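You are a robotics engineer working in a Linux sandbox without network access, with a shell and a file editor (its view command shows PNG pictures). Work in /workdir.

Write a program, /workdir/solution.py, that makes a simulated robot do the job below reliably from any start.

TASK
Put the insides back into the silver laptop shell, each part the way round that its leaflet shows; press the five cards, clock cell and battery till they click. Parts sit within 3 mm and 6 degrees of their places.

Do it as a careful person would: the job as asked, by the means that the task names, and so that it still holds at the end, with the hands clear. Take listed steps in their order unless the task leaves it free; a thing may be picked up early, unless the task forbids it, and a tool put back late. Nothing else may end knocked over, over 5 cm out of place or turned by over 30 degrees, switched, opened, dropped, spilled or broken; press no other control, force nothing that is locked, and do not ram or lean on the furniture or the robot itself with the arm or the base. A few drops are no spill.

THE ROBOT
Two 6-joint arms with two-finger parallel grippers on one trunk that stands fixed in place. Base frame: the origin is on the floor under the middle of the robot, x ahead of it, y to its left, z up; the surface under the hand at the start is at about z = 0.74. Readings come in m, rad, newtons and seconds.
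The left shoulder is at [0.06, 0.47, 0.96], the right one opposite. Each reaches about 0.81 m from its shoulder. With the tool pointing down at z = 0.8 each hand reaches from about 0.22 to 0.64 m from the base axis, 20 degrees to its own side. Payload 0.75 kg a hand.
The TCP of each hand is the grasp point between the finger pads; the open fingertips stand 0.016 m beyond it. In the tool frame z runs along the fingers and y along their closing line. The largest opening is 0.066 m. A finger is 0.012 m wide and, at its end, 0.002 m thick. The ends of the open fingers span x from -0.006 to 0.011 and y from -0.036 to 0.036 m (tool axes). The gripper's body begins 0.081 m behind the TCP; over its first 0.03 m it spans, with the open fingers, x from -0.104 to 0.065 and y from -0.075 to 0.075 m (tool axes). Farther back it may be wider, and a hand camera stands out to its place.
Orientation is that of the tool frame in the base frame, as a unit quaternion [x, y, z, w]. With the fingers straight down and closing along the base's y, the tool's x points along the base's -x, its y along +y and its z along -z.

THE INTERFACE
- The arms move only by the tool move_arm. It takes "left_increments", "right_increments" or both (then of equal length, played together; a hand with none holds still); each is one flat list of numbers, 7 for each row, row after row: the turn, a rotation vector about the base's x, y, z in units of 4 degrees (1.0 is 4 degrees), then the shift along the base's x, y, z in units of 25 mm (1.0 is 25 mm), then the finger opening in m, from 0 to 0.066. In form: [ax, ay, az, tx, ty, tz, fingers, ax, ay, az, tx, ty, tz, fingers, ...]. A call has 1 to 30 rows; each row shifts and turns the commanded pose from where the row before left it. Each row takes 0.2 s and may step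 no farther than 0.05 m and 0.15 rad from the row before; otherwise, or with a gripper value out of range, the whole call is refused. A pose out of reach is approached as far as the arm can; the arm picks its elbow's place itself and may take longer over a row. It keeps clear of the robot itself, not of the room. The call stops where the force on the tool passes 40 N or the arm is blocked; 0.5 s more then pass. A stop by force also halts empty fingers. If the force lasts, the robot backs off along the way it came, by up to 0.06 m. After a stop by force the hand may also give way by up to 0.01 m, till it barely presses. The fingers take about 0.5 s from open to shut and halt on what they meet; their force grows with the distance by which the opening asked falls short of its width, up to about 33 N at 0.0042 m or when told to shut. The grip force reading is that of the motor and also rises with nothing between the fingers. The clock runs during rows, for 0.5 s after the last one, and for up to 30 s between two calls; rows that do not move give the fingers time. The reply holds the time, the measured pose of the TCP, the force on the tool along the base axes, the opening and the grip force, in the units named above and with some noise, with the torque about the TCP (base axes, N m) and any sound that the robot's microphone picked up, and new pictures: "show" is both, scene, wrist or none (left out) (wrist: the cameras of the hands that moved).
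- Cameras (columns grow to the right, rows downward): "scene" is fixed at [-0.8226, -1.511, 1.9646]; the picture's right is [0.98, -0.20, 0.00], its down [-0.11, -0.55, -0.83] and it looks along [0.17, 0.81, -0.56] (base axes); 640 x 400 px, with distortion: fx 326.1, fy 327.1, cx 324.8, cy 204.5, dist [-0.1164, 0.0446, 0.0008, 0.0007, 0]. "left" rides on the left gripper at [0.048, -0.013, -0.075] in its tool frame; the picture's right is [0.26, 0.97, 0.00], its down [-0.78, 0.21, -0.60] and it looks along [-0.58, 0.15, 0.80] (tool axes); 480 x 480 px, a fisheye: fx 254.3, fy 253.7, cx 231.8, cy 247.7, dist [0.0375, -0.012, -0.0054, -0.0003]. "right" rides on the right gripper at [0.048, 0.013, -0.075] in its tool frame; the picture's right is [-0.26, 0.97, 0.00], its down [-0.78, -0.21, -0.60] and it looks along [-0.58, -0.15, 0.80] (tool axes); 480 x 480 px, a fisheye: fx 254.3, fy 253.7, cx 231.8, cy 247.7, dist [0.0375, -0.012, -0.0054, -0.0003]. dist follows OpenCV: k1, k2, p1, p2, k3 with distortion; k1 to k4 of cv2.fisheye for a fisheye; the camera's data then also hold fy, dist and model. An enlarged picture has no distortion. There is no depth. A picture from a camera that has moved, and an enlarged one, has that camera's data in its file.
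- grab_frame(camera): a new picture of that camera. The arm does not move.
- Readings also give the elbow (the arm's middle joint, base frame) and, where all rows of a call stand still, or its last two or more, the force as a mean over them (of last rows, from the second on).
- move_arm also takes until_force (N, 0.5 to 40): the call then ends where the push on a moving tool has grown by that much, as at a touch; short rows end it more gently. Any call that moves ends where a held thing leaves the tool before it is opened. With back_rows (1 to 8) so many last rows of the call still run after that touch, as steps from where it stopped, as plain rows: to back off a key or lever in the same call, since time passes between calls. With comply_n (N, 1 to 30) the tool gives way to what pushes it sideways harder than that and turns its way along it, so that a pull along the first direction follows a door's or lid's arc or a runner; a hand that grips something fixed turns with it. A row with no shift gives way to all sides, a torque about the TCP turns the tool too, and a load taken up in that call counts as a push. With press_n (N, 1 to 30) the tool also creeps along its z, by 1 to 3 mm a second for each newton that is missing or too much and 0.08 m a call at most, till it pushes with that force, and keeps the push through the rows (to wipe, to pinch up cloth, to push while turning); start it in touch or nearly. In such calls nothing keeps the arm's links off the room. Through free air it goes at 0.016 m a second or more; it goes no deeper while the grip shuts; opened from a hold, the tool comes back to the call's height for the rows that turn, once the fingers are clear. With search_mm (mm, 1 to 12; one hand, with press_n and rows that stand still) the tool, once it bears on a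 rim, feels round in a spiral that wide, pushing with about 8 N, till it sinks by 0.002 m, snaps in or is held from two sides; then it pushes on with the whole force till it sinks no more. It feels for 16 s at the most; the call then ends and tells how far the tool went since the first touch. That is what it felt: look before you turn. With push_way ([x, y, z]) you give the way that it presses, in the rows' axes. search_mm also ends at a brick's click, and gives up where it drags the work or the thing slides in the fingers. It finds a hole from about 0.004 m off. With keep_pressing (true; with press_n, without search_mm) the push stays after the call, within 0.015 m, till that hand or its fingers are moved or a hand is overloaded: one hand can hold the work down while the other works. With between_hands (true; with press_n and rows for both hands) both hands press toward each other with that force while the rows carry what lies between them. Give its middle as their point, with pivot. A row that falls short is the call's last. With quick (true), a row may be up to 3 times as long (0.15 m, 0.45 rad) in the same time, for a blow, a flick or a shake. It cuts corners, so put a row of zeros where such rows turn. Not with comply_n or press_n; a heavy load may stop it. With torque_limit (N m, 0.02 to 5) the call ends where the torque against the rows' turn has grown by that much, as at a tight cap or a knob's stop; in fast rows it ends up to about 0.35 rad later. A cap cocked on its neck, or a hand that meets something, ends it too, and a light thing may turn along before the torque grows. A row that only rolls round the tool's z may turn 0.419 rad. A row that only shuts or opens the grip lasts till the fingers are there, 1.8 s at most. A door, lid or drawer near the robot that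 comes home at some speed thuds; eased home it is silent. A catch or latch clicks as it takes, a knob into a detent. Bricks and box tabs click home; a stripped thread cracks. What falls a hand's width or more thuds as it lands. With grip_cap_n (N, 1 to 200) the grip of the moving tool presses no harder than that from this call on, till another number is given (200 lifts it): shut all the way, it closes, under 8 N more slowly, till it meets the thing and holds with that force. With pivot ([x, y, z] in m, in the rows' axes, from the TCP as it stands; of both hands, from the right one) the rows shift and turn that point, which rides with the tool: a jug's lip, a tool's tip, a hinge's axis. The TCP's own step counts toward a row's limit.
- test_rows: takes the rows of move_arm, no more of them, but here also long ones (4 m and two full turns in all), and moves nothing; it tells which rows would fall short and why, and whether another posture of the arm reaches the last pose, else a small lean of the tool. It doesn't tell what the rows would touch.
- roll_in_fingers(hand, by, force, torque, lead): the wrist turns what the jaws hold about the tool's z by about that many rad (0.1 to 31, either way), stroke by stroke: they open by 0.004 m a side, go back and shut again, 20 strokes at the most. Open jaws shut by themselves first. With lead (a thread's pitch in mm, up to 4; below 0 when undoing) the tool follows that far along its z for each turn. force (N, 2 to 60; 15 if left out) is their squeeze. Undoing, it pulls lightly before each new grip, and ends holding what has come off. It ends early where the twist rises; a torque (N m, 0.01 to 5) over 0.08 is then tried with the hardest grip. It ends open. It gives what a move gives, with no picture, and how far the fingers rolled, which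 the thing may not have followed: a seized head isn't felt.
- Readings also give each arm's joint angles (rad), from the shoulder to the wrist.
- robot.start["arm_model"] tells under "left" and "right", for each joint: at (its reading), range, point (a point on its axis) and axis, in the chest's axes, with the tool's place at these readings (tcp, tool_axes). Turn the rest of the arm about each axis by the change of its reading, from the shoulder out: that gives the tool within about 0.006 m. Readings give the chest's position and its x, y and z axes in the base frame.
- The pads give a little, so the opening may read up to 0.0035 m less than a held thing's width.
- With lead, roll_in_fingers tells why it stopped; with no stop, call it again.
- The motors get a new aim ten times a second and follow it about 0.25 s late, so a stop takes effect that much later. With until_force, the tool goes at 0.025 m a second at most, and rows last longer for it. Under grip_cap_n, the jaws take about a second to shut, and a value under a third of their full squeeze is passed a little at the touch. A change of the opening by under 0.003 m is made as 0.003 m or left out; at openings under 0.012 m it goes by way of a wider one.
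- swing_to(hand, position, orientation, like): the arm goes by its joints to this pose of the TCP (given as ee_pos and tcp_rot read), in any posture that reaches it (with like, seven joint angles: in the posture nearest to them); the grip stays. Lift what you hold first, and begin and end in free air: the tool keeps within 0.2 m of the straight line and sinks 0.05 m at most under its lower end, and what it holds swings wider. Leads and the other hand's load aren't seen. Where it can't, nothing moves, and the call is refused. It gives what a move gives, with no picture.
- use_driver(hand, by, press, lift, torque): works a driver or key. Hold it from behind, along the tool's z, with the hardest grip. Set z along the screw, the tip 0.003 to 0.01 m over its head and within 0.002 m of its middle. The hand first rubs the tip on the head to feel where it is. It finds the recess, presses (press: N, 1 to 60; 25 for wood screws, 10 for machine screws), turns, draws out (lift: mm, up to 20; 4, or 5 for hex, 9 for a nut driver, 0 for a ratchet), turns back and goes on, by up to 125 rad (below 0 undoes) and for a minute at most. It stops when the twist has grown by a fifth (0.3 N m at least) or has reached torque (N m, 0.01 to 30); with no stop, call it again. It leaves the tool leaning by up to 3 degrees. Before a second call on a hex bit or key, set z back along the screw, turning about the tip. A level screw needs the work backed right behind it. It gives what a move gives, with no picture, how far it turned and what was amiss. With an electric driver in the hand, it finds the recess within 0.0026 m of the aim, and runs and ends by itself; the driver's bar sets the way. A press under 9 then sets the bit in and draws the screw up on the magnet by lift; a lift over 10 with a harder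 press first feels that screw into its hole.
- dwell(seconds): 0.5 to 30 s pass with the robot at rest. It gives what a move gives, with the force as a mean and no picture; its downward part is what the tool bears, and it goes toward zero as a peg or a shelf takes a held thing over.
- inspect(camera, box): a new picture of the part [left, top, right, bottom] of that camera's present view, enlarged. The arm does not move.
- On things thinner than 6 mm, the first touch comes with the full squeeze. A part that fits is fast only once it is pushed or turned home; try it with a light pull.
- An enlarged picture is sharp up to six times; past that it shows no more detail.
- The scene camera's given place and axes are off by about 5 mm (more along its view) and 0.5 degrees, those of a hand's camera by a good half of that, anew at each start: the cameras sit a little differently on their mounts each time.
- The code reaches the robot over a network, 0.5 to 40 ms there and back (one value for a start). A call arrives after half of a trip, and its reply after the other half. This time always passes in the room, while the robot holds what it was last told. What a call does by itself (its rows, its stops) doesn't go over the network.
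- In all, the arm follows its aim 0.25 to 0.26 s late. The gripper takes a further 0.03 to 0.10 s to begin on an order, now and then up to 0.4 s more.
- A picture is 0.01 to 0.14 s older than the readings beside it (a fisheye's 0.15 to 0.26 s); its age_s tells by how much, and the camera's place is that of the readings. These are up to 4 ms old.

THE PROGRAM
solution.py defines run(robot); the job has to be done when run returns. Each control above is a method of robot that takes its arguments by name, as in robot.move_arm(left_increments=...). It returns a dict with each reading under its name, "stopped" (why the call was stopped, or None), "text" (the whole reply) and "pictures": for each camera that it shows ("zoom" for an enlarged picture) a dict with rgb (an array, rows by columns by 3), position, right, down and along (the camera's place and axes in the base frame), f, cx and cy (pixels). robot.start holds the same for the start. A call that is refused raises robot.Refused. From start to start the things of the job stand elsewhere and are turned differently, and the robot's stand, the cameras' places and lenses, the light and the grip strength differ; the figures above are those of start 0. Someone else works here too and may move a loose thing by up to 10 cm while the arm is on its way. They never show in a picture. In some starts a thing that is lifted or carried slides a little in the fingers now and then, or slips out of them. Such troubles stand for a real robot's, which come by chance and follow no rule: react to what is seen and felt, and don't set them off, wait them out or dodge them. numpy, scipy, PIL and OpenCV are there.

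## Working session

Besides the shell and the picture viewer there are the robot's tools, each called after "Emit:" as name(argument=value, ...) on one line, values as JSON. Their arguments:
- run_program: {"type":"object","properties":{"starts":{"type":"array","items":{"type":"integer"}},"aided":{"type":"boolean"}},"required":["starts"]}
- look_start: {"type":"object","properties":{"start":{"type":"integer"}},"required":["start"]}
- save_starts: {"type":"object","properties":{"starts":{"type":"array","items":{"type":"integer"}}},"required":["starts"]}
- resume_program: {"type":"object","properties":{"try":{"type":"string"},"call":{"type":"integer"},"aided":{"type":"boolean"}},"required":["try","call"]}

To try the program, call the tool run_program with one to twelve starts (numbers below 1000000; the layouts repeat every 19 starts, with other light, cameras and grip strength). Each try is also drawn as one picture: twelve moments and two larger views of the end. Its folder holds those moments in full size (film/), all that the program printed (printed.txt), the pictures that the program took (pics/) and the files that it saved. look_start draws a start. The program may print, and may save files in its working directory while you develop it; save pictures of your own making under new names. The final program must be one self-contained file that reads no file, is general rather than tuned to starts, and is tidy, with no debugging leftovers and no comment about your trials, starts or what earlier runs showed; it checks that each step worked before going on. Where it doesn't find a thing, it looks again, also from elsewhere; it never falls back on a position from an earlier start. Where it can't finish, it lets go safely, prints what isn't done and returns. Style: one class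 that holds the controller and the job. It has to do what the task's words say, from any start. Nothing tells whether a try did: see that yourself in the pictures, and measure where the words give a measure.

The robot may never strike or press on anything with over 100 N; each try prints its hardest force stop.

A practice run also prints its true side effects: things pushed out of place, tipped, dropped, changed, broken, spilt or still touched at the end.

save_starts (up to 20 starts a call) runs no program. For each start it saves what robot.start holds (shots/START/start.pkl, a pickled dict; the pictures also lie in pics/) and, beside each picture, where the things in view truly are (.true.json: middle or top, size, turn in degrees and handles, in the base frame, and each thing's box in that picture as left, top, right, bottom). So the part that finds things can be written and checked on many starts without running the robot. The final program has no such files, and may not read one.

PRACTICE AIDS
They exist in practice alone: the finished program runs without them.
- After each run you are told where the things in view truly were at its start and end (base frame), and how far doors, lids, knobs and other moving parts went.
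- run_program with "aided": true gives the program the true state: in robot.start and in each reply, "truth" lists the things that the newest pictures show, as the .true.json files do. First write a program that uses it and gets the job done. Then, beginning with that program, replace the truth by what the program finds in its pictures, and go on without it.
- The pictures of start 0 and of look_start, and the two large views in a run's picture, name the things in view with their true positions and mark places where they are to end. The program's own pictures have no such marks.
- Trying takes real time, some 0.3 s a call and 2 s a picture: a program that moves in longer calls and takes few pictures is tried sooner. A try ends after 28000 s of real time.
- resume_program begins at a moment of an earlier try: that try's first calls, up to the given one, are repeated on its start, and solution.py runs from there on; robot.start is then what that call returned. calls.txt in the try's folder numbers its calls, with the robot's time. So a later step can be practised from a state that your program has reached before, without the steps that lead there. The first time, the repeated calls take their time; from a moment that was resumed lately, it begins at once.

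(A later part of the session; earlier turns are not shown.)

```bash
cd /workdir; cat src/c_vision.py src/m_motion.py
```

```text
# Seeing. A view is an undistorted picture with its camera's pose; its fourth channel tells what is not hidden.

def project(view, points):
    local = apply(inverse(view.camera), points)
    return local[..., :2] / np.maximum(local[..., 2:], 1e-4) * view.focal + view.centre


def sample(image, pixels):
    pixels = np.clip(pixels, -9, 9999).astype(np.float32)
    return cv2.remap(image, pixels[..., 0], pixels[..., 1], cv2.INTER_LINEAR)


def tones(rgb):
    return np.log(np.asarray(rgb, np.float32) + 14)


def level(solid, z):
    return np.c_[solid.outline, np.full(len(solid.outline), z)]


def corners(solids):
    return np.vstack([level(solid, z) for solid in solids for z in (solid.low, solid.high)])


def daylight(image, before):
    """How far the tones of the mat lie from its own colour; `before` where too little of it shows."""
    red, green, blue = np.moveaxis(image[::3, ::3, :3], 2, 0)
    mat = (blue - red > .25) & (green - red > .12) & (green > 4.3)
    return np.median(image[::3, ::3, :3][mat], 0) - tones(COLOURS['mat']) if mat.mean() > .15 else before


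def make_view(picture, camera, light):
    image = np.dstack([tones(picture['rgb']), np.ones(picture['rgb'].shape[:2], np.float32)])
    return SimpleNamespace(image=image, camera=camera, focal=picture['f'], centre=np.array([picture['cx'], picture['cy']]),
                           light=daylight(image, light))


def hide(view, bodies):
    """The view with convex bodies, given by their corners, marked as hiding what lies behind them."""
    mask = np.ones(view.image.shape[:2], np.uint8)
    for body in bodies:
        outline = np.clip(project(view, body), -2e4, 2e4).astype(np.int32)
        cv2.fillConvexPoly(mask, cv2.convexHull(outline), 0)
    image = view.image.copy()
    image[..., 3] *= mask
    return SimpleNamespace(**{**vars(view), 'image': image})


def cast(eye, points):
    """Where the rays from the eye through the points meet the plane z = 0."""
    return eye[:2] + (points[..., :2] - eye[:2]) * eye[2] / np.maximum(eye[2] - points[..., 2:], 1e-3)


def paint(solids, eye, origin, size, step):
    """The face seen at each cell of the plane z = 0: 2 i + 1 on top of solid i, 2 i + 2 on its side, else 0."""
    faces = np.zeros(np.ceil(size[::-1] / step).astype(int) + 1, np.int16)
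    levels = sorted({z for solid in solids for z in (solid.low, solid.high)})

    def fill(points, face):
        outline = np.rint((cast(eye, points) - origin) / step * 8).astype(np.int32)
        cv2.fillConvexPoly(faces, cv2.convexHull(outline), face, shift=3)

    for below, above in zip(levels[:1] + levels, levels):
        for index, solid in enumerate(solids):
            if solid.low <= below < above <= solid.high:
                fill(np.vstack([level(solid, below), level(solid, above)]), 2 * index + 2)
        for index, solid in enumerate(solids):
            if solid.high == above:
                fill(level(solid, above), 2 * index + 1)
    return faces


def edges(solids):
    """Start, end and solid of all level edges, and whether each is an upper one."""
    rings = [(index, level(solid, z), z == solid.high) for index, solid in enumerate(solids) for z in dict.fromkeys((solid.high, solid.low))]
    return (np.vstack([ring for _, ring, _ in rings]), np.vstack([np.roll(ring, -1, 0) for _, ring, _ in rings]),
            np.concatenate([[index] * len(ring) for index, ring, _ in rings]),
            np.concatenate([[upper] * len(ring) for _, ring, upper in rings]))


PROFILE = 4


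def match_edges(solids, place, view, step, reach):
    """For points on the visible edges: how well the picture agrees at each shift across the edge, in steps."""
    start, end, owner, upper = edges(solids)
    length = norm(end - start)
    ends = np.cumsum(length)
    at = np.arange(step, ends[-1], np.clip(ends[-1] / 1200, 2 * step, 7 * step))
    edge = np.searchsorted(ends, at)
    share = 1 - (ends[edge] - at) / length[edge]
    points = start[edge] + (end - start)[edge] * share[:, None]
    normals = np.cross(unit(end - start), UP)[edge]
    eye = apply(inverse(place), view.camera[:3, 3])
    keep = sample(view.image[..., 3], project(view, apply(place, points))[None])[0] > .99
    keep &= (upper[edge] | (((eye - points) * normals).sum(1) > 0)) & (norm(eye - points) < 2.5 * (eye[2] - points[:, 2]))
    if keep.sum() < 8:
        return None
    edge, share, points, normals = edge[keep], share[keep], points[keep], normals[keep]
    spots = cast(eye, points)
    origin = spots.min(0) - (PROFILE + 3) * step
    faces = paint(solids, eye, origin, np.ptp(spots, axis=0) + (2 * PROFILE + 6) * step, step / 3)
    fine = np.arange(-3 * PROFILE - 3, 3 * PROFILE + 4)
    cells = np.rint((spots - origin)[:, None] * 3 / step + fine[:, None] * normals[:, None, :2]).astype(int)
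    faces = faces[cells[..., 1], cells[..., 0]]
    keep = (faces[:, 3 * PROFILE + 1] - 1) // 2 == owner[edge]
    if keep.sum() < 8:
        return None
    edge, share, points, normals, spots, faces = (values[keep] for values in (edge, share, points, normals, spots, faces))

    pixel = np.median(norm(eye - points)) / view.focal
    image = cv2.GaussianBlur(view.image, (0, 0), max(.5, .7 * step / pixel))
    shifts = np.arange(-reach - PROFILE, reach + PROFILE + 1)
    line = np.c_[spots, np.zeros(len(spots))][:, None] + shifts[:, None] * normals[:, None] * step
    real = np.mean([sample(image, project(view, apply(place, line + np.cross(normals, UP)[:, None] * step * side)))
                    for side in (-1, 0, 1)], 0)
    palette = tones([(0, 0, 0)] + [np.multiply(COLOURS[solid.colour], shade) for solid in solids for shade in (1, .45)])
    drawn = palette[faces]
    tops = faces[:, 3:-3:3] % 2 == 1
    drawn += np.median((real[:, reach:-reach, :3] - drawn[:, 3:-3:3])[tops], 0) if tops.any() else 0
    mirrors = np.array([False] + [solid.colour == 'metal' for solid in solids for _ in SIDES])[faces]
    sheen = palette[faces] + (np.median(real[:, :reach + 2, :3].mean(2), 1)[:, None] - palette[faces].mean(2))[..., None]
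    drawn = np.where(mirrors[..., None], sheen, drawn)
    drawn = np.where(((faces == 0) | mirrors & (faces % 2 == 0))[..., None], real[:, -3:, :3].mean(1)[:, None], drawn)
    drawn = gaussian_filter1d(drawn, 2.6, axis=1)[:, 3:-3:3]

    taper = np.hanning(2 * PROFILE + 2)[1:-1]
    expected = np.diff(drawn, axis=1)
    found = sliding_window_view(np.diff(real[..., :3], axis=1), 2 * PROFILE, axis=1)
    contrast = np.einsum('ntc,ntc,t->n', expected, expected, taper)[:, None]
    energy = np.einsum('nkct,nkct,t->nk', found, found, taper)
    scores = np.einsum('ntc,nkct,t->nk', expected, found, taper) / np.sqrt((contrast + 1e-6) * (energy + .03 * contrast + 4e-4))
    clear = sliding_window_view(real[..., 3], 2 * PROFILE + 1, axis=1)[..., 1:-1].min(2) > .95
    keep = clear[:, reach] & (contrast[:, 0] > np.where(mirrors.any(1), .003, .012))
    depth = eye[2] - points[:, 2:]
    pull = (normals + UP * ((points - eye) * normals).sum(1)[:, None] / depth) * eye[2] / depth / step
    return SimpleNamespace(scores=(scores * clear)[keep], rows=np.c_[pull, np.cross(points, pull)][keep], owner=owner[edge][keep],
                           edge=edge[keep], share=share[keep], points=points[keep]) if keep.sum() >= 8 else None


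def pick_peaks(scores, expected, spread):
    """The best shift near the expected one in each row of scores, and its score."""
    reach, rows = scores.shape[1] // 2, np.arange(len(scores))
    before, middle, after = scores[:, :-2], scores[:, 1:-1], scores[:, 2:]
    shifts = np.arange(1 - reach, reach) + np.clip((after - before) / np.maximum(4 * middle - 2 * before - 2 * after, 1e-6), -.5, .5)
    peaks = np.where((middle >= before) & (middle > after), np.maximum(middle, 0), 0)
    best = np.argmax(peaks ** 3 / (1 + ((shifts - expected[:, None]) / spread) ** 2), 1)
    return shifts[rows, best], peaks[rows, best]


def best_slide(scores, rows, doubt):
    """The shift and turn in the plane, out of a lattice of them, that brings the most edges into agreement."""
    reach = scores.shape[1] // 2
    span = np.minimum(reach / np.maximum(np.percentile(np.abs(rows), 90, axis=0), 1e-9), 2.5 * doubt)
    lattice = np.mgrid[-1:1:13j, -1:1:13j, 0:1, 0:1, 0:1, -1:1:9j].reshape(6, -1).T * span
    shifts = np.clip(np.rint(lattice @ rows.T).astype(int), -reach - 1, reach + 1)
    gains = np.pad(np.maximum(scores, 0) ** 3, ((0, 0), (1, 1)))
    return lattice[np.argmax(gains[np.arange(len(rows)), shifts + reach + 1].sum(1) - np.square(lattice / doubt).sum(1) / 2)]


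def fit(solids, guess, views, doubt, error=4 * MM):
    """Fits a shape's pose to its edges in the views. `doubt` is the guess's spread along and about its own axes."""
    finest = max(.2 * MM, min(1.25 * apply(inverse(guess), view.camera[:3, 3])[2] / view.focal for view in views))
    coarsest = max(error / 8, finest)
    steps = np.geomspace(coarsest, finest, int(np.log(coarsest / finest) / np.log(2.2) + 1.9))
    place, prior = guess, np.diag(1 / np.square(doubt))
    for stage, step in enumerate([coarsest, *steps[1:], finest]):
        matches = [match for view in views for match in [match_edges(solids, place, view, step, 6 if stage else 10)] if match]
        if not matches:
            return SimpleNamespace(pose=guess, quality=0, count=0, information=np.zeros((6, 6)))
        scores, rows, owner = (np.concatenate([getattr(match, key) for match in matches]) for key in ('scores', 'rows', 'owner'))
        back = difference(inverse(place) @ guess, np.eye(4))
        change = np.zeros(6) if stage else best_slide(scores, rows, np.array(doubt))
        for spread in (3, 3, 2, 2, 1.5, 1, .8, .8):
            shifts, peaks = pick_peaks(scores, rows @ change, spread)
            weights = np.clip(2 * peaks - .7, 0, 1) / (1 + ((shifts - rows @ change) / spread) ** 2) ** 2 / (2 + len(rows) / 100)
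            information = rows.T * weights @ rows
            change = np.linalg.solve(information + prior, rows.T * weights @ shifts + prior @ back)
        place = place @ nudged(np.eye(4), change)
    agrees = (peaks > .55) & (np.abs(shifts - rows @ change) < 1.8)
    weights = 1 / np.sqrt(np.bincount(owner)[owner] + 4)
    return SimpleNamespace(pose=place, quality=agrees @ weights / weights.sum(), count=agrees.sum(), information=information)


SHINY = ('silver', 'steel', 'metal', 'chrome', 'brass', 'black', 'soot')
HUES = np.float32([[1 / 3, 1, 0], [1 / 3, -1, -1], [1 / 3, 0, 1]])


def survey(view, centre, half, step):
    """The view on a level square round a point: how much each cell is like each colour, the light taken from the mat."""
    line = np.arange(-half, half, step)
    image = cv2.GaussianBlur(view.image, (0, 0), max(.3, .4 * step * view.focal / norm(view.camera[:3, 3] - centre)))
    image = sample(image, project(view, centre + np.dstack([*np.meshgrid(line, line), np.zeros((len(line), len(line)))])))
    seen = image[..., 3] > .99
    features = (image[..., :3] - view.light) @ HUES
    likeness = {}
    for name, colour in COLOURS.items():
        hue = tones(colour) @ HUES
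        apart = (features - hue) / np.float32([.3 if name in SHINY else .22, *(.06 + .12 * norm(hue[1:])) * np.array([1, 1.3])])
        likeness[name] = seen / (1 + np.square(apart).sum(2) / 5) ** 2
    likeness[''] = np.maximum(likeness['mat'], likeness['pink'])
    return SimpleNamespace(likeness=likeness, seen=seen, origin=centre - (half, half, 0), step=step)


@cache
def stencils(kind, step):
    """For each turn of a shape and each of its colours: plus where the colour should be, minus round about."""
    solids = SHAPES[kind]
    radius = norm(corners(solids)[:, :2]).max()
    cells = 2 * int(radius / step + 4.5) + 1
    middle = (4 * cells - 1) / 2
    faces = paint(solids, UP * 99, np.full(2, -middle * step / 4), np.full(2, cells * step), step / 4)[:4 * cells, :4 * cells]
    names = np.array([''] + [solid.colour for solid in solids for _ in SIDES])[faces]
    around = cv2.dilate(np.uint8(faces > 0), np.ones((25, 25))) > 0
    areas = {name: around & (names == name) for name in sorted(set(names.flat)) if (names == name).sum() > 16 * 14}
    shares = np.sqrt([area.sum() for area in areas.values()])
    weights = np.dstack([area / area.sum() - .7 * (around & ~area) / (around & ~area).sum() for area in areas.values()])
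    weights = 16 * weights.astype(np.float32)
    yaws = np.linspace(0, 360, 4 * int(radius / step * .7 + 1), endpoint=False) if kind != 'cell' else [0.]
    turned = [cv2.warpAffine(weights, cv2.getRotationMatrix2D((middle, middle), -yaw, 1), weights.shape[:2]) for yaw in yaws]
    turned = [cv2.split(cv2.resize(stencil, (cells, cells), interpolation=cv2.INTER_AREA)) for stencil in turned]
    return list(areas), shares / shares.sum(), np.radians(yaws), turned


def search(kind, plan, count=2):
    """The places in a survey that look most like a kind of thing, as (score, x, y, yaw)."""
    radius = norm(corners(SHAPES[kind])[:, :2]).max()
    shrink = max(1, int(np.sqrt(radius * .7 * MM) / 2.2 / plan.step + .5))
    step = plan.step * shrink
    names, shares, yaws, turned = stencils(kind, round(step, 5))
    size = len(plan.likeness['']) // shrink
    layers = [np.pad(cv2.resize(plan.likeness[name][:size * shrink, :size * shrink], (size, size), interpolation=cv2.INTER_AREA),
                     len(turned[0][0]) // 2) for name in names]
    scores = np.array([sum(share * np.log(.08 + np.maximum(cv2.matchTemplate(layer, stencil, cv2.TM_CCORR), 0))
                           for layer, stencil, share in zip(layers, stencil_set, shares)) for stencil_set in turned])
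    best, found = np.exp(scores.max(0)), []
    for _ in range(count):
        row, column = np.unravel_index(best.argmax(), best.shape)
        found.append((best[row, column], *(plan.origin[:2] + np.array([column, row]) * step + (step - plan.step) / 2),
                      yaws[scores[:, row, column].argmax()]))
        cv2.circle(best, (int(column), int(row)), int(radius / step * .7), -1, -1)
    return found


WIDEST = .066
TABLE = .74
TIP = pose((.003, 0, .0165))
LENS = {'left': np.array([.045, -.013, -.0915]), 'right': np.array([.045, .013, -.0915])}
LANDMARKS = MM * np.array([(-115, 80, 8), (110, 85, 8), (-115, -25, 8), (135, -90, 8), (55, -80, 8), (45, 45, 8), (-80, -95, 8)])
POSTURES = (0, 5), (0, -20), (0, 42), (70, 18), (140, -8), (-70, 30), (-140, -8), (0, 30), (35, 42)
ERROR_SPREAD = np.r_[np.tile([.02, .01, .01, .04, .04, .04, .003, .003, .003, .006, .006, .006], 2), .1, .1, .001, .0002, .0002, .2]
SWEEP = (.29, .13), (.48, .11), (.67, .11), (.67, .32), (.48, .32), (.29, .32), (.29, .53), (.48, .53), (.67, .53)
PARKED = {hand: pose((.3, SHOULDER[hand][1], .93), tool_axes(0)) for hand in HANDS}


class Setback(Exception):
    """A step that did not work out."""


class LaptopAssembler:
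    def __init__(self, robot):
        self.robot = robot
        self.reading = robot.start
        self.offsets = {hand: np.zeros(6) for hand in HANDS}
        self.mount = {hand: np.eye(4) for hand in HANDS}
        self.optics = {hand: (picture['f'], (picture['cx'], picture['cy']), self.lens(hand, picture))
                       for hand in HANDS for picture in [robot.start['pictures'][hand]]}
        self.table = TABLE
        self.shell = SimpleNamespace(kind='shell', solids=SHAPES['shell'], pose=None)
        self.parts = []
        for kind, base, x, y, z, yaw in STEPS:
            base = next(thing for thing in (self.shell, *self.parts) if thing.kind == base)
            self.parts.append(SimpleNamespace(kind=kind, solids=SHAPES[kind], pose=None, base=base, placed=False, clicked=False,
                                              home=flat(x * MM, y * MM, z * MM, yaw * DEG)))
        self.clutter = []
        self.mat = None
        self.clicks = 0
        self.held = {hand: None for hand in HANDS}
        self.light = {hand: 0 for hand in HANDS}
        self.blur = {hand: 5 * MM for hand in HANDS}
        self.opening = {hand: WIDEST for hand in HANDS}
        self.aim = {hand: self.joints(hand) + slack(hand, self.joints(hand))[0] for hand in HANDS}

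    # Moving. All poses are those of the point between the fingertips.

    def joints(self, hand):
        rough = np.array(self.reading[hand + '_joint angles'])[[0, 1, 3, 4, 5, 6]] * MIRROR[hand]
        tool = pose(self.reading[hand + '_ee_pos'], Rotation.from_quat(self.reading[hand + '_tcp_rot']).as_matrix())
        fine = backward(hand, tool, rough)
        return fine if np.abs(fine - rough).max() < .03 else rough

    def tip(self, hand):
        return forward(hand, self.joints(hand) + self.offsets[hand])[0] @ TIP

    def solve(self, hand, tip, near=None):
        return backward(hand, tip @ inverse(TIP), near) - self.offsets[hand]

    def line(self, hand, goals, pace, start=None, near=None):
        """Joint angles along straight lines through the goals, one set for each row."""
        start, path = (self.tip(hand), [self.joints(hand)]) if start is None else (start, [near])
        for goal in goals:
            step = difference(goal, start)
            count = int(max(norm(step[:3]) / pace, norm(step[3:]) / min(.11, 10 * pace))) + 1
            for share in np.arange(1, count + 1) / count:
                path.append(self.solve(hand, nudged(start, step * share), path[-1]))
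                if np.isnan(path[-1]).any():
                    raise Setback('out of reach')
            start = goal
        return path[1:]

    def play(self, hand, path, push=None, opening=None, wait=0, free=True, **options):
        """Follows joint angles, aiming ahead by the joints' sag and friction and by the force to push with."""
        if opening is not None:
            self.opening[hand] = float(np.clip(opening, 0, WIDEST))
        start = before = self.joints(hand)
        sense, aims = np.zeros(6), []
        for q, force in zip(path, np.broadcast_to(np.zeros(3) if push is None else push, (len(path), 3))):
            sense = np.clip(sense + (q - before) / .0007, -1, 1)
            sag, band = slack(hand, q)
            aims.append(q + sag + band * sense + force @ forward(hand, q)[1][:3] / STIFFNESS)
            before = q
        stopped = self.send(hand, aims + [aims[-1] if aims else self.aim[hand]] * wait, options)
        q = self.joints(hand)
        sag, band = slack(hand, q)
        if free and not stopped:
            slid = (q - start) * sense > .0015
            lead = self.aim[hand] - q - sag
            self.aim[hand] = self.aim[hand] + .7 * (np.where(slid, band * sense, np.clip(lead, -band, band)) - lead)
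        return stopped

    def send(self, hand, aims, options):
        rows, before = [], forward(hand, self.aim[hand])[0]
        for aim in aims:
            after = forward(hand, aim)[0]
            step = difference(after, before)
            count = int(max(norm(step[:3]) / .048, norm(step[3:]) / .145)) + 1
            rows += [[*step[3:] / count / (4 * DEG), *step[:3] / count / .025, self.opening[hand]]] * count
            before = after
        for first in range(0, len(rows), 30):
            increments = [float(value) for row in rows[first:first + 30] for value in row]
            self.reading = self.robot.move_arm(**{hand + '_increments': increments}, **options)
            self.clicks += any(sound in self.reading['text'] for sound in ('snap', 'click'))
            if self.reading['stopped']:
                self.aim[hand] = self.joints(hand)
                return self.reading['stopped']
        self.aim[hand] = aims[-1]

    def move(self, hand, *goals, pace=.02, **options):
        return self.play(hand, self.line(hand, goals, pace), **options)

    def steering(self, hand, goal):
        """What the held part, or else the fingertips, lack to a goal in x, y, z and turn, and the joint steps for each of these.
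        The shoulder does the upright part, and the wrist, which has the least friction, the rest."""
        place = self.tip(hand) @ self.held[hand].place if self.held[hand] else self.tip(hand)
        tool, jacobian = forward(hand, self.joints(hand) + self.offsets[hand])
        jacobian[:3] += np.cross(jacobian[3:].T, (place - tool)[:3, 3]).T
        steps, rows = np.eye(6)[:, [1, 3, 4, 5]], [0, 1, 2, 5]
        return difference(goal, place)[rows], steps @ np.linalg.inv((jacobian @ steps)[rows])

    def bearing(self, hand):
        """The upward force that the shoulder feels, its own friction included."""
        force = np.array(self.reading.get(hand + '_mean force', self.reading[hand + '_ft_force']))
        lever = apply(self.tip(hand), (0, 0, -HAND)) - SHOULDER[hand]
        return force[2] - lever[2] * (force[:2] @ lever[:2]) / (lever[:2] @ lever[:2])

    def hover(self, hand, tip):
        """Comes down slowly to a pose; gives the bearing beyond which the hand can be taken to touch something."""
        self.move(hand, tip, pace=.004, wait=2)
        return self.bearing(hand) + 2.5

    def lower(self, hand, goal, stop, rim, touch):
        """Lets the hand down to a height over a goal, or till it touches, and gives the height reached.
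        It is lined up with the goal by the time that it passes the height of a rim."""
        patience = 5
        for _ in range(40):
            miss, steps = self.steering(hand, goal)
            height = -miss[2]
            if height < stop + .4 * MM or self.bearing(hand) > touch:
                break
            sink = min(height - stop, max(1.1 * MM, (height - (rim if height > rim - 1.5 * MM else max(stop, 0))) / 2))
            if height < rim - 1.5 * MM and self.held[hand]:
                miss *= 0
            elif patience and rim < height < rim + 2.5 * MM and norm(miss[:2]) + .02 * abs(miss[3]) > .45 * MM:
                sink, patience = 0, patience - 1
            self.send(hand, [self.aim[hand] + steps @ (miss * (.7, .7, 0, .7) - (0, 0, sink, 0))] * 3, {})
        return height

    def hop(self, hand, goal, rise):
        """Lifts the hand a little and leaves it ready to come down toward a goal."""
        miss, steps = self.steering(hand, goal)
        aim = self.aim[hand] + steps @ (miss * (1, 1, 0, 1) + (0, 0, rise, 0))
        over = aim + steps[:, 2] * 1.5 * MM - 2 * slack(hand, self.joints(hand))[1] * (0, 1, 0, 0, 0, 0)
        self.send(hand, [over, over, (over + aim) / 2, aim, aim, aim], {})

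    def allowed(self, hand, tips, margin=.02):
        """Whether the arm reaches poses with its gripper clear of the table and of the robot's own stand."""
        body = apply(tips, BODY[[0, 8, 60, 68, 1, 9, 61, 69]])
        return ((body[..., 2].min(-1) > self.table + .028) & (tips[..., 0, 3] > .175)
                & np.all((body[..., 0] > .16) | (body[..., 2] > .93), -1) & (leeway(self.solve(hand, tips)) > margin))

    def raised(self, hand, tip, height):
        """A pose with the hand and its load above a height, drawn in as far as the arm's reach needs."""
        hold = self.held[hand]
        lowest = np.vstack([*fingers(tip, self.opening[hand]), *([apply(tip @ hold.place, corners(hold.part.solids))] if hold else [])])
        inward = unit((SHOULDER[hand] - tip[:3, 3]) * (1, 1, 0))
        for back in np.arange(0, .15, .005):
            goal = shifted(tip, UP * max(0, height - lowest[:, 2].min()) + inward * back)
            if leeway(self.solve(hand, goal)) > -.01:
                return goal
        return tip

    def arc(self, hand, start, goal, first, height):
        """Joint angles along a straight line above a height, with the wrist turning the way that its joints allow."""
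        last = self.solve(hand, goal)
        if np.isnan(last).any():
            raise Setback('out of reach')
        count = int(max(norm(goal[:3, 3] - start[:3, 3]) / .035, np.abs(last - first).max() / .12)) + 1
        path = []
        for share in np.arange(1, count + 1) / count:
            q = first + share * (last - first)
            axes = forward(hand, q + self.offsets[hand])[0][:3, :3]
            straight = self.solve(hand, self.raised(hand, pose(start[:3, 3] + share * (goal - start)[:3, 3], axes), height), q)
            path.append(straight if leeway(straight) > -.01 else q)
        return path

    def travel(self, hand, goal, **options):
        """Takes a hand to a pose, above everything on the table and with the other hand out of the way."""
        other = HANDS[hand == 'left']
        if norm(self.tip(other)[:2, 3] - goal[:2, 3]) < .36 and norm(self.tip(other)[:3, 3] - PARKED[other][:3, 3]) > .05:
            self.travel(other, PARKED[other])
        start = self.tip(hand)
        step = difference(goal, start)
        if norm(step[:2]) < .012 and norm(step[3:]) < .15:
            return self.move(hand, goal, **options)
        height = self.table + .075
        if self.held[hand]:
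            route = np.linspace(start[:2, 3], goal[:2, 3], 20)
            reach = .12 + norm(corners(self.held[hand].part.solids)).max()
            if all(thing.kind != 'hinge' or norm(route - thing.pose[:2, 3]).min() > reach for thing in self.things()):
                height = self.table + .042
        first, last = (self.raised(hand, tip, height) for tip in (start, goal))
        path = self.line(hand, [first], .015) if first[2, 3] > start[2, 3] else []
        path += self.arc(hand, first, last, path[-1] if path else self.joints(hand), height)
        path += self.line(hand, [goal], .015, last, path[-1]) if last[2, 3] > goal[2, 3] else []
        if self.play(hand, path, **options):
            raise Setback('the %s arm was stopped on its way' % hand)
```

```bash
cd /workdir; cat src/n_look.py src/o_find.py src/p_plan.py
```

```text
    # Looking.

    def lens(self, hand, picture):
        """The pose of a picture's camera relative to the fingertips, before calibration."""
        axes = np.transpose([picture['right'], picture['down'], picture['along']])
        return pose(LENS[hand], forward(hand, self.joints(hand))[0][:3, :3].T @ axes)

    def snapshot(self, hand, point, size):
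        """An enlarged view round a point from where the hand is now."""
        (focal, centre, lens), tip = self.optics[hand], self.tip(hand)
        ray = apply(inverse(tip @ self.mount[hand] @ lens), point)
        half = np.clip(focal * np.arctan(size / 2 / norm(ray)), 45, 200)
        middle = centre + unit(ray[:2]) * focal * np.arctan2(norm(ray[:2]), ray[2])
        middle = np.clip(middle, half, 480 - half)
        picture = self.robot.inspect(camera=hand, box=[int(edge) for edge in (*(middle - half), *(middle + half))])['pictures']['zoom']
        joints, given = self.joints(hand), self.lens(hand, picture)
        view = make_view(picture, tip @ self.mount[hand] @ given, self.light[hand])
        view.hand, view.joints, view.given, view.point, self.light[hand] = hand, joints, given, point, view.light
        return hide(view, fingers(tip, self.reading[hand + '_finger_gap'], self.blur[hand]))

    def look(self, point, size, hands=HANDS, distance=.12, wish=None, tilt=.15):
        """Moves a hand's camera over a point and takes a view. `wish` is a heading, from straight out, and a lean."""
        options = []
        for hand in hands:
            outward = np.arctan2(*(point - SHOULDER[hand])[1::-1])
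            wished = tool_axes(outward + wish[0] * DEG, wish[1] * DEG) if wish else None
            for heading in outward + np.radians([0, 35, -35, 70, -70, 105, -105, 140, -140]):
                for lean in np.radians([-20, -8, 5, 18, 30, 42]):
                    axes = tool_axes(heading, lean)
                    ray = axes @ (-np.sin(tilt), 0, np.cos(tilt))
                    tip = point - axes @ LENS[hand] - ray * max(distance, size * .9)
                    tip = pose(tip + ray / ray[2] * max(0, self.table + .058 - tip[2]), axes)
                    if self.allowed(hand, tip, .05):
                        travel = norm(self.solve(hand, tip) - self.joints(hand))
                        options.append((norm(turn_vector(axes @ wished.T)) if wish else np.arccos(-ray[2]) + .1 * travel, hand, tip))
        if not options:
            raise Setback('no place to look from')
        _, hand, tip = min(options, key=lambda option: option[0])
        self.travel(hand, tip, wait=3, opening=WIDEST)
        return self.snapshot(hand, point, size)

    def find_shell(self, hand):
        """A first view of the whole shell, and the shell's pose in it."""
        for x, y in ((.39, .04), (.45, -.1), (.45, .18), (.3, 0)):
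            point = np.array([x, y, self.table + .006])
            view = self.look(point, .42, [hand], tilt=.1)
            fits = [fit(SHAPES['shell'], flat(x, y, self.table, yaw + half), [view], [.02] * 3 + [.06] * 3, .025)
                    for _, x, y, yaw in search('shell', survey(view, point, .33, .003), 3) for half in (0, np.pi)]
            best = max(fits, key=lambda found: found.quality * found.count)
            if best.quality > .65 and best.count > 120:
                return view, best
        raise Setback('the shell was not found')

    def calibrate(self):
        """Finds the shell, the joints' offsets and the cameras' mounts from views of the shell in many postures."""
        sightings, errors = [], np.zeros(30)
        for hand in HANDS:
            sightings.append(self.find_shell(hand))
            origin = self.shell.pose if hand != HANDS[0] else flat(*sightings[0][1].pose[:2, 3], TABLE, yaw_of(sightings[0][1].pose))
            errors = self.adjust(sightings, errors * (np.arange(30) < 24), origin)
            marks = apply(self.shell.pose, LANDMARKS)
            marks = marks[np.argsort(norm(marks - SHOULDER[hand]))]
            for mark, wish in zip(marks[[1, 0, 2, 3, 0, 1, 0, 4, 2]], POSTURES):
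                view = self.look(mark, .16, [hand], wish=wish)
                found = fit(SHAPES['shell'], self.shell.pose, [view], [.005] * 3 + [.02] * 3, 3 * MM + 2.5 * self.blur[hand])
                if found.quality > .65 and found.count > 80:
                    sightings.append((view, found))
                    errors = self.adjust(sightings, errors, origin)
                    self.blur[hand] = max(.5 * MM, .65 * self.blur[hand])
            if self.blur[hand] > .6 * MM:
                raise Setback('the %s arm could not be calibrated' % hand)

    def adjust(self, sightings, errors, origin):
        """Solves for both arms' joint offsets and camera mounts and for the shell's shift from `origin`."""
        measured = []
        for view, found in sightings:
            camera = inverse(found.pose) @ view.camera
            focus = pose(camera[:3, 3] - camera[:3, 2] * camera[2, 3] / camera[2, 2])
            lever = np.eye(6)
            lever[:3, 3:] = np.cross(focus[:3, 3], np.eye(3))
            spread = lever @ np.linalg.inv(found.information + np.eye(6)) @ lever.T + np.diag([.3 * MM] * 3 + [.0015] * 3) ** 2
            measured.append((view, inverse(camera) @ focus, inverse(focus), np.linalg.inv(np.linalg.cholesky(spread))))

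        def unpack(values, hand):
            first, place = 12 * HANDS.index(hand), pose(LENS[hand])
            return values[first:first + 6], nudged(place, values[first + 6:first + 12]) @ inverse(place)

        def misses(values):
            arms, shell = {hand: unpack(values, hand) for hand in HANDS}, inverse(nudged(origin, values[24:]))
            return np.concatenate([values / ERROR_SPREAD] + [
                weight @ difference(back @ shell @ forward(view.hand, view.joints + arms[view.hand][0])[0] @ TIP
                                    @ arms[view.hand][1] @ view.given @ focus, np.eye(4))
                for view, focus, back, weight in measured])

        errors = least_squares(misses, errors, loss='soft_l1', f_scale=2, x_scale=.001, ftol=1e-4).x
        for hand in HANDS:
            self.offsets[hand], self.mount[hand] = unpack(errors, hand)
        self.shell.pose = nudged(origin, errors[24:])
        self.table = self.shell.pose[2, 3]
        return errors

    # Finding the parts.

    def things(self, *without):
        """Everything that is known to lie on the table."""
        without = [*without, *(hold.part for hold in self.held.values() if hold)]
        return [thing for thing in (self.shell, *self.parts, *self.clutter)
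                if thing.pose is not None and all(thing is not other for other in without)]

    def masked(self, views, part):
        """The views without what stands in front of a part."""
        low = corners(part.solids)[:, 2].min() + (part.pose[2, 3] if part.pose is not None else self.table)
        over = [thing for thing in self.things(part) if thing.kind in PINCHES and thing.pose[2, 3] > low + MM
                or thing.kind == 'hinge']
        bodies = [apply(thing.pose, corners([solid])) for thing in over for solid in thing.solids]
        return [hide(view, [body for body in bodies if apply(inverse(view.camera), body)[:, 2].min() > .01]) for view in views]

    def recognise(self, kind, guess, views, error):
        """The best fit of a kind of part near a guess, whichever way round it lies."""
        tilt = .1 if kind == 'pipe' else .03
        doubt = [error, error, .004, tilt, tilt, .1 if kind != 'cell' else .001]
        length, width, _ = np.ptp(corners(SHAPES[kind]), axis=0)
        turns = 1 if kind in EQUAL_TURNS else 4 if abs(length - width) < .0045 else 2
        return max((fit(SHAPES[kind], guess @ flat(0, 0, 0, 2 * np.pi * k / turns), views, doubt, error) for k in range(turns)),
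                   key=lambda found: found.quality)

    def spot(self, part, views):
        """Seeks a part in wide views, passing over the places where other parts are known to be."""
        candidates = [(*candidate, view) for view in views for candidate in search(part.kind, view.plan)]
        others = [other for other in self.things(part) if other.kind == part.kind or other.kind in THIN and part.kind in THIN]
        tried, best = [other.pose[:2, 3] for other in others], None
        for score, x, y, yaw, view in sorted(candidates, key=lambda candidate: -candidate[0]):
            if score < .33 or best and score < best.score or len(tried) > len(others) + 5:
                break
            if any(norm(spot - (x, y)) < .02 for spot in tried) or cv2.pointPolygonTest(self.mat, (x, y), True) < -.06:
                continue
            tried.append(np.array([x, y]))
            point, eye = np.array([x, y, view.point[2]]), view.camera[:3, 3]
            near = sorted((other for other in views if np.abs(project(other, point) - 240).max() < 220),
                          key=lambda other: unit(point - other.camera[:3, 3])[2])[:3]
            under = self.surface(point, part)
            for z in (under, self.table + PEDESTAL) if part.kind in THIN and under > self.table else (under,):
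                middle = eye + (point - eye) * (eye[2] - z - part.solids[0].high) / (eye[2] - point[2])
                found = self.recognise(part.kind, flat(*middle[:2], z, yaw), near, .005)
                found.score = score * min(1, found.quality / .75)
                if found.quality > .45 and (not best or (found.score, found.quality) > (best.score, best.quality)):
                    best = found
        if best and best.score > (.5 if part.kind == 'cell' else .36):
            part.pose = best.pose
            return True
        return False

    def surface(self, point, *without):
        """The height of whatever lies under a point."""
        heights = self.table + np.arange(0, .03, .001)
        free = clearance(np.array([[(*point[:2], z)] for z in heights]), self.things(*without)) > 0
        return heights[np.argmax(free)]

    def overview(self, x, y):
        view = self.look(np.array([x, y, self.table + .008]), .38, [HANDS[int(y < 0)]], distance=.3, tilt=0)
        view.plan = survey(view, view.point, .19, .001)
        return view

    def sweep(self):
        """Looks over the whole table and finds the parts that are not in their places."""
        views = [self.overview(x, y * side) for side in SIDES for x, y in SWEEP]
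        self.chart(views)
        loose = [part for part in self.parts if not part.placed]
        for part in loose:
            part.pose = None
        for part in sorted(loose, key=lambda part: -norm(corners(part.solids)).max()):
            self.spot(part, views)

    def chart(self, views):
        """Finds the mat, the pink pads and the leaflet."""
        step, origin = .004, np.array([.1, -.8])
        shares, total = np.zeros((2, 400, 400)), np.full((400, 400), 1e-9)
        for view in views:
            plan = survey(view, np.array([.9, 0, self.table]), .8, step)
            ground = np.dstack([*np.meshgrid(*(origin[:, None] + np.arange(400) * step)), np.full((400, 400), self.table)])
            weight = plan.seen * unit(ground - view.camera[:3, 3])[..., 2] ** 16
            shares += weight * [plan.likeness['mat'], plan.likeness['pink']]
            total += weight

        def patches(mask, size):
            mask = cv2.morphologyEx(np.uint8(mask), cv2.MORPH_OPEN, np.ones((size, size)))
            outlines = cv2.findContours(mask, cv2.RETR_EXTERNAL, cv2.CHAIN_APPROX_SIMPLE)[0]
            return [origin + outline[:, 0] * step for outline in outlines if cv2.contourArea(outline) > 200]

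        def thing(kind, outline, slabs):
            outline = cv2.convexHull(np.float32(outline))[:, 0] / MM
            solids = join(prism(outline + (back, 0), 0, high, 'white') for back, high in slabs)
            return SimpleNamespace(kind=kind, solids=solids, pose=flat(0, 0, self.table))

        mat, pink = shares / total > .35
        self.mat = cv2.convexHull(np.float32(np.vstack(patches(mat, 7))))
        inside = cv2.fillConvexPoly(np.zeros((400, 400), np.uint8), np.int32((self.mat - origin) / step), 1) > 0
        pink = cv2.morphologyEx(np.uint8(pink & inside), cv2.MORPH_CLOSE, np.ones((5, 5))) > 0
        self.clutter = [thing('pad', cv2.boxPoints(cv2.minAreaRect(np.float32(outline))), [(0, 5.5)]) for outline in patches(pink, 3)]
        self.clutter += [thing('leaflet', outline, [(.3 * high - 12, high) for high in range(40, 360, 40)])
                         for outline in patches(inside & ~mat & ~pink & (total > 1e-6), 17) if outline[:, 0].min() > .6]

    # Planning.

    def strain(self, hand, tips):
        """How awkward poses are for an arm and for its camera; infinite where it cannot take them."""
        above = flat(0, 0, .03) @ tips
        spare = np.minimum(leeway(self.solve(hand, tips)), leeway(self.solve(hand, above)) + .05)
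        slant = np.arccos(tips[..., 2, :3] @ unit(LENS[hand]))
        cost = .08 / np.maximum(spare, .01) + np.square(np.maximum(0, slant / DEG - 40) / 15)
        return np.where((spare > .05) & self.allowed(hand, tips), cost, np.inf)

    def crowding(self, part, place, options):
        """The cost of each grip on a part at a place, from the room that the fingers have there."""
        room = clearance(apply(place, options.points), self.things(part))
        return np.where(room > .1 * MM, .8 * MM / (np.maximum(room, 0) + .5 * MM), np.inf)

    def strains(self, places, options):
        """The strain by place, hand and grip."""
        return np.stack([self.strain(hand, places[..., None, :, :] @ options.tips) for hand in HANDS], -2)

    def efforts(self, part, place, options):
        return self.strains(place, options) + self.crowding(part, place, options)

    def free_places(self, part):
        """Poses where a part could be put down for a while, on the mat or on the shell's floor."""
        places = []
        for x in np.arange(.23, .68, .03):
            for y in np.arange(-.35, .45, .03):
                aside = np.abs(apply(inverse(self.shell.pose), (x, y, self.table))[:2]) - (.185, .1225)
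                if cv2.pointPolygonTest(self.mat, (x, y), True) > .045:
                    places += [flat(x, y, self.table + (.004 if aside.max() < -.02 else 0), yaw) for yaw in np.arange(12) * 30 * DEG]
        places = np.array(places)
        points = apply(places, footprint(part.solids, max(.008, norm(corners(part.solids)).max() / 5))) * (1, 1, 0)
        floor = SimpleNamespace(solids=self.shell.solids[1:], pose=self.shell.pose)
        free = clearance(points + UP * (self.table - .01), [floor, *self.things(part, self.shell)]) > .007
        free &= (places[:, 2, 3] > self.table) | (clearance(points + UP * (self.table - .01), [self.shell]) > .007)
        return places[free]

    def route(self, part, options, taking, direct=True):
        """The cheapest next leg of a part's way: a hand, a grip, and the place to put it down at (None for its own)."""
        homes = [part.home @ flat(0, 0, 0, yaw * DEG) for yaw in EQUAL_TURNS.get(part.kind, [0])]
        costs = taking + np.array([self.efforts(part, part.base.pose @ home, options) for home in homes]) + (0 if direct else np.inf)
        turned, hand, grip = np.unravel_index(costs.argmin(), costs.shape)
        best = SimpleNamespace(cost=costs.min(), hand=HANDS[hand], grip=grip, relay=None, home=homes[turned])
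        detour = 6 if part.kind in THIN else 3
        if best.cost > detour + 2 and np.isfinite(taking).any():
            later = grips(part.kind)
            giving = np.min([self.efforts(part, part.base.pose @ home, later) for home in homes], 0) + later.costs
            places = self.free_places(part)
            hopes = np.concatenate([(self.strains(some, options) + taking).min((1, 2)) + (self.strains(some, later) + giving).min((1, 2))
                                    for some in np.array_split(places, len(places) // 40 + 1)])
            for place in places[np.argsort(hopes)[:20]]:
                costs = taking + self.efforts(part, place, options)
                cost = costs.min() + (self.efforts(part, place, later) + giving).min() + detour
                if cost < best.cost:
                    hand, grip = np.unravel_index(costs.argmin(), costs.shape)
                    best = SimpleNamespace(cost=cost, hand=HANDS[hand], grip=grip, relay=place)
        best.tip, best.width = options.tips[best.grip], options.widths[best.grip]
        return best

    def plan(self, part):
        """How to take a part and where to; a part that cannot be pinched squarely is first fetched with a skew grip."""
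        for askew in ((0,), (-28, -14, 14, 28)):
            options = grips(part.kind, askew)
            taking = self.efforts(part, part.pose, options) + options.costs
            keep = np.flatnonzero(np.isfinite(taking).any(0))
            if len(keep):
                options = SimpleNamespace(**{key: values[keep] for key, values in vars(options).items()})
                leg = self.route(part, options, taking[:, keep], 0 in askew)
                if np.isfinite(leg.cost):
                    return leg
        raise Setback('no way to take it and to put it in its place')
```

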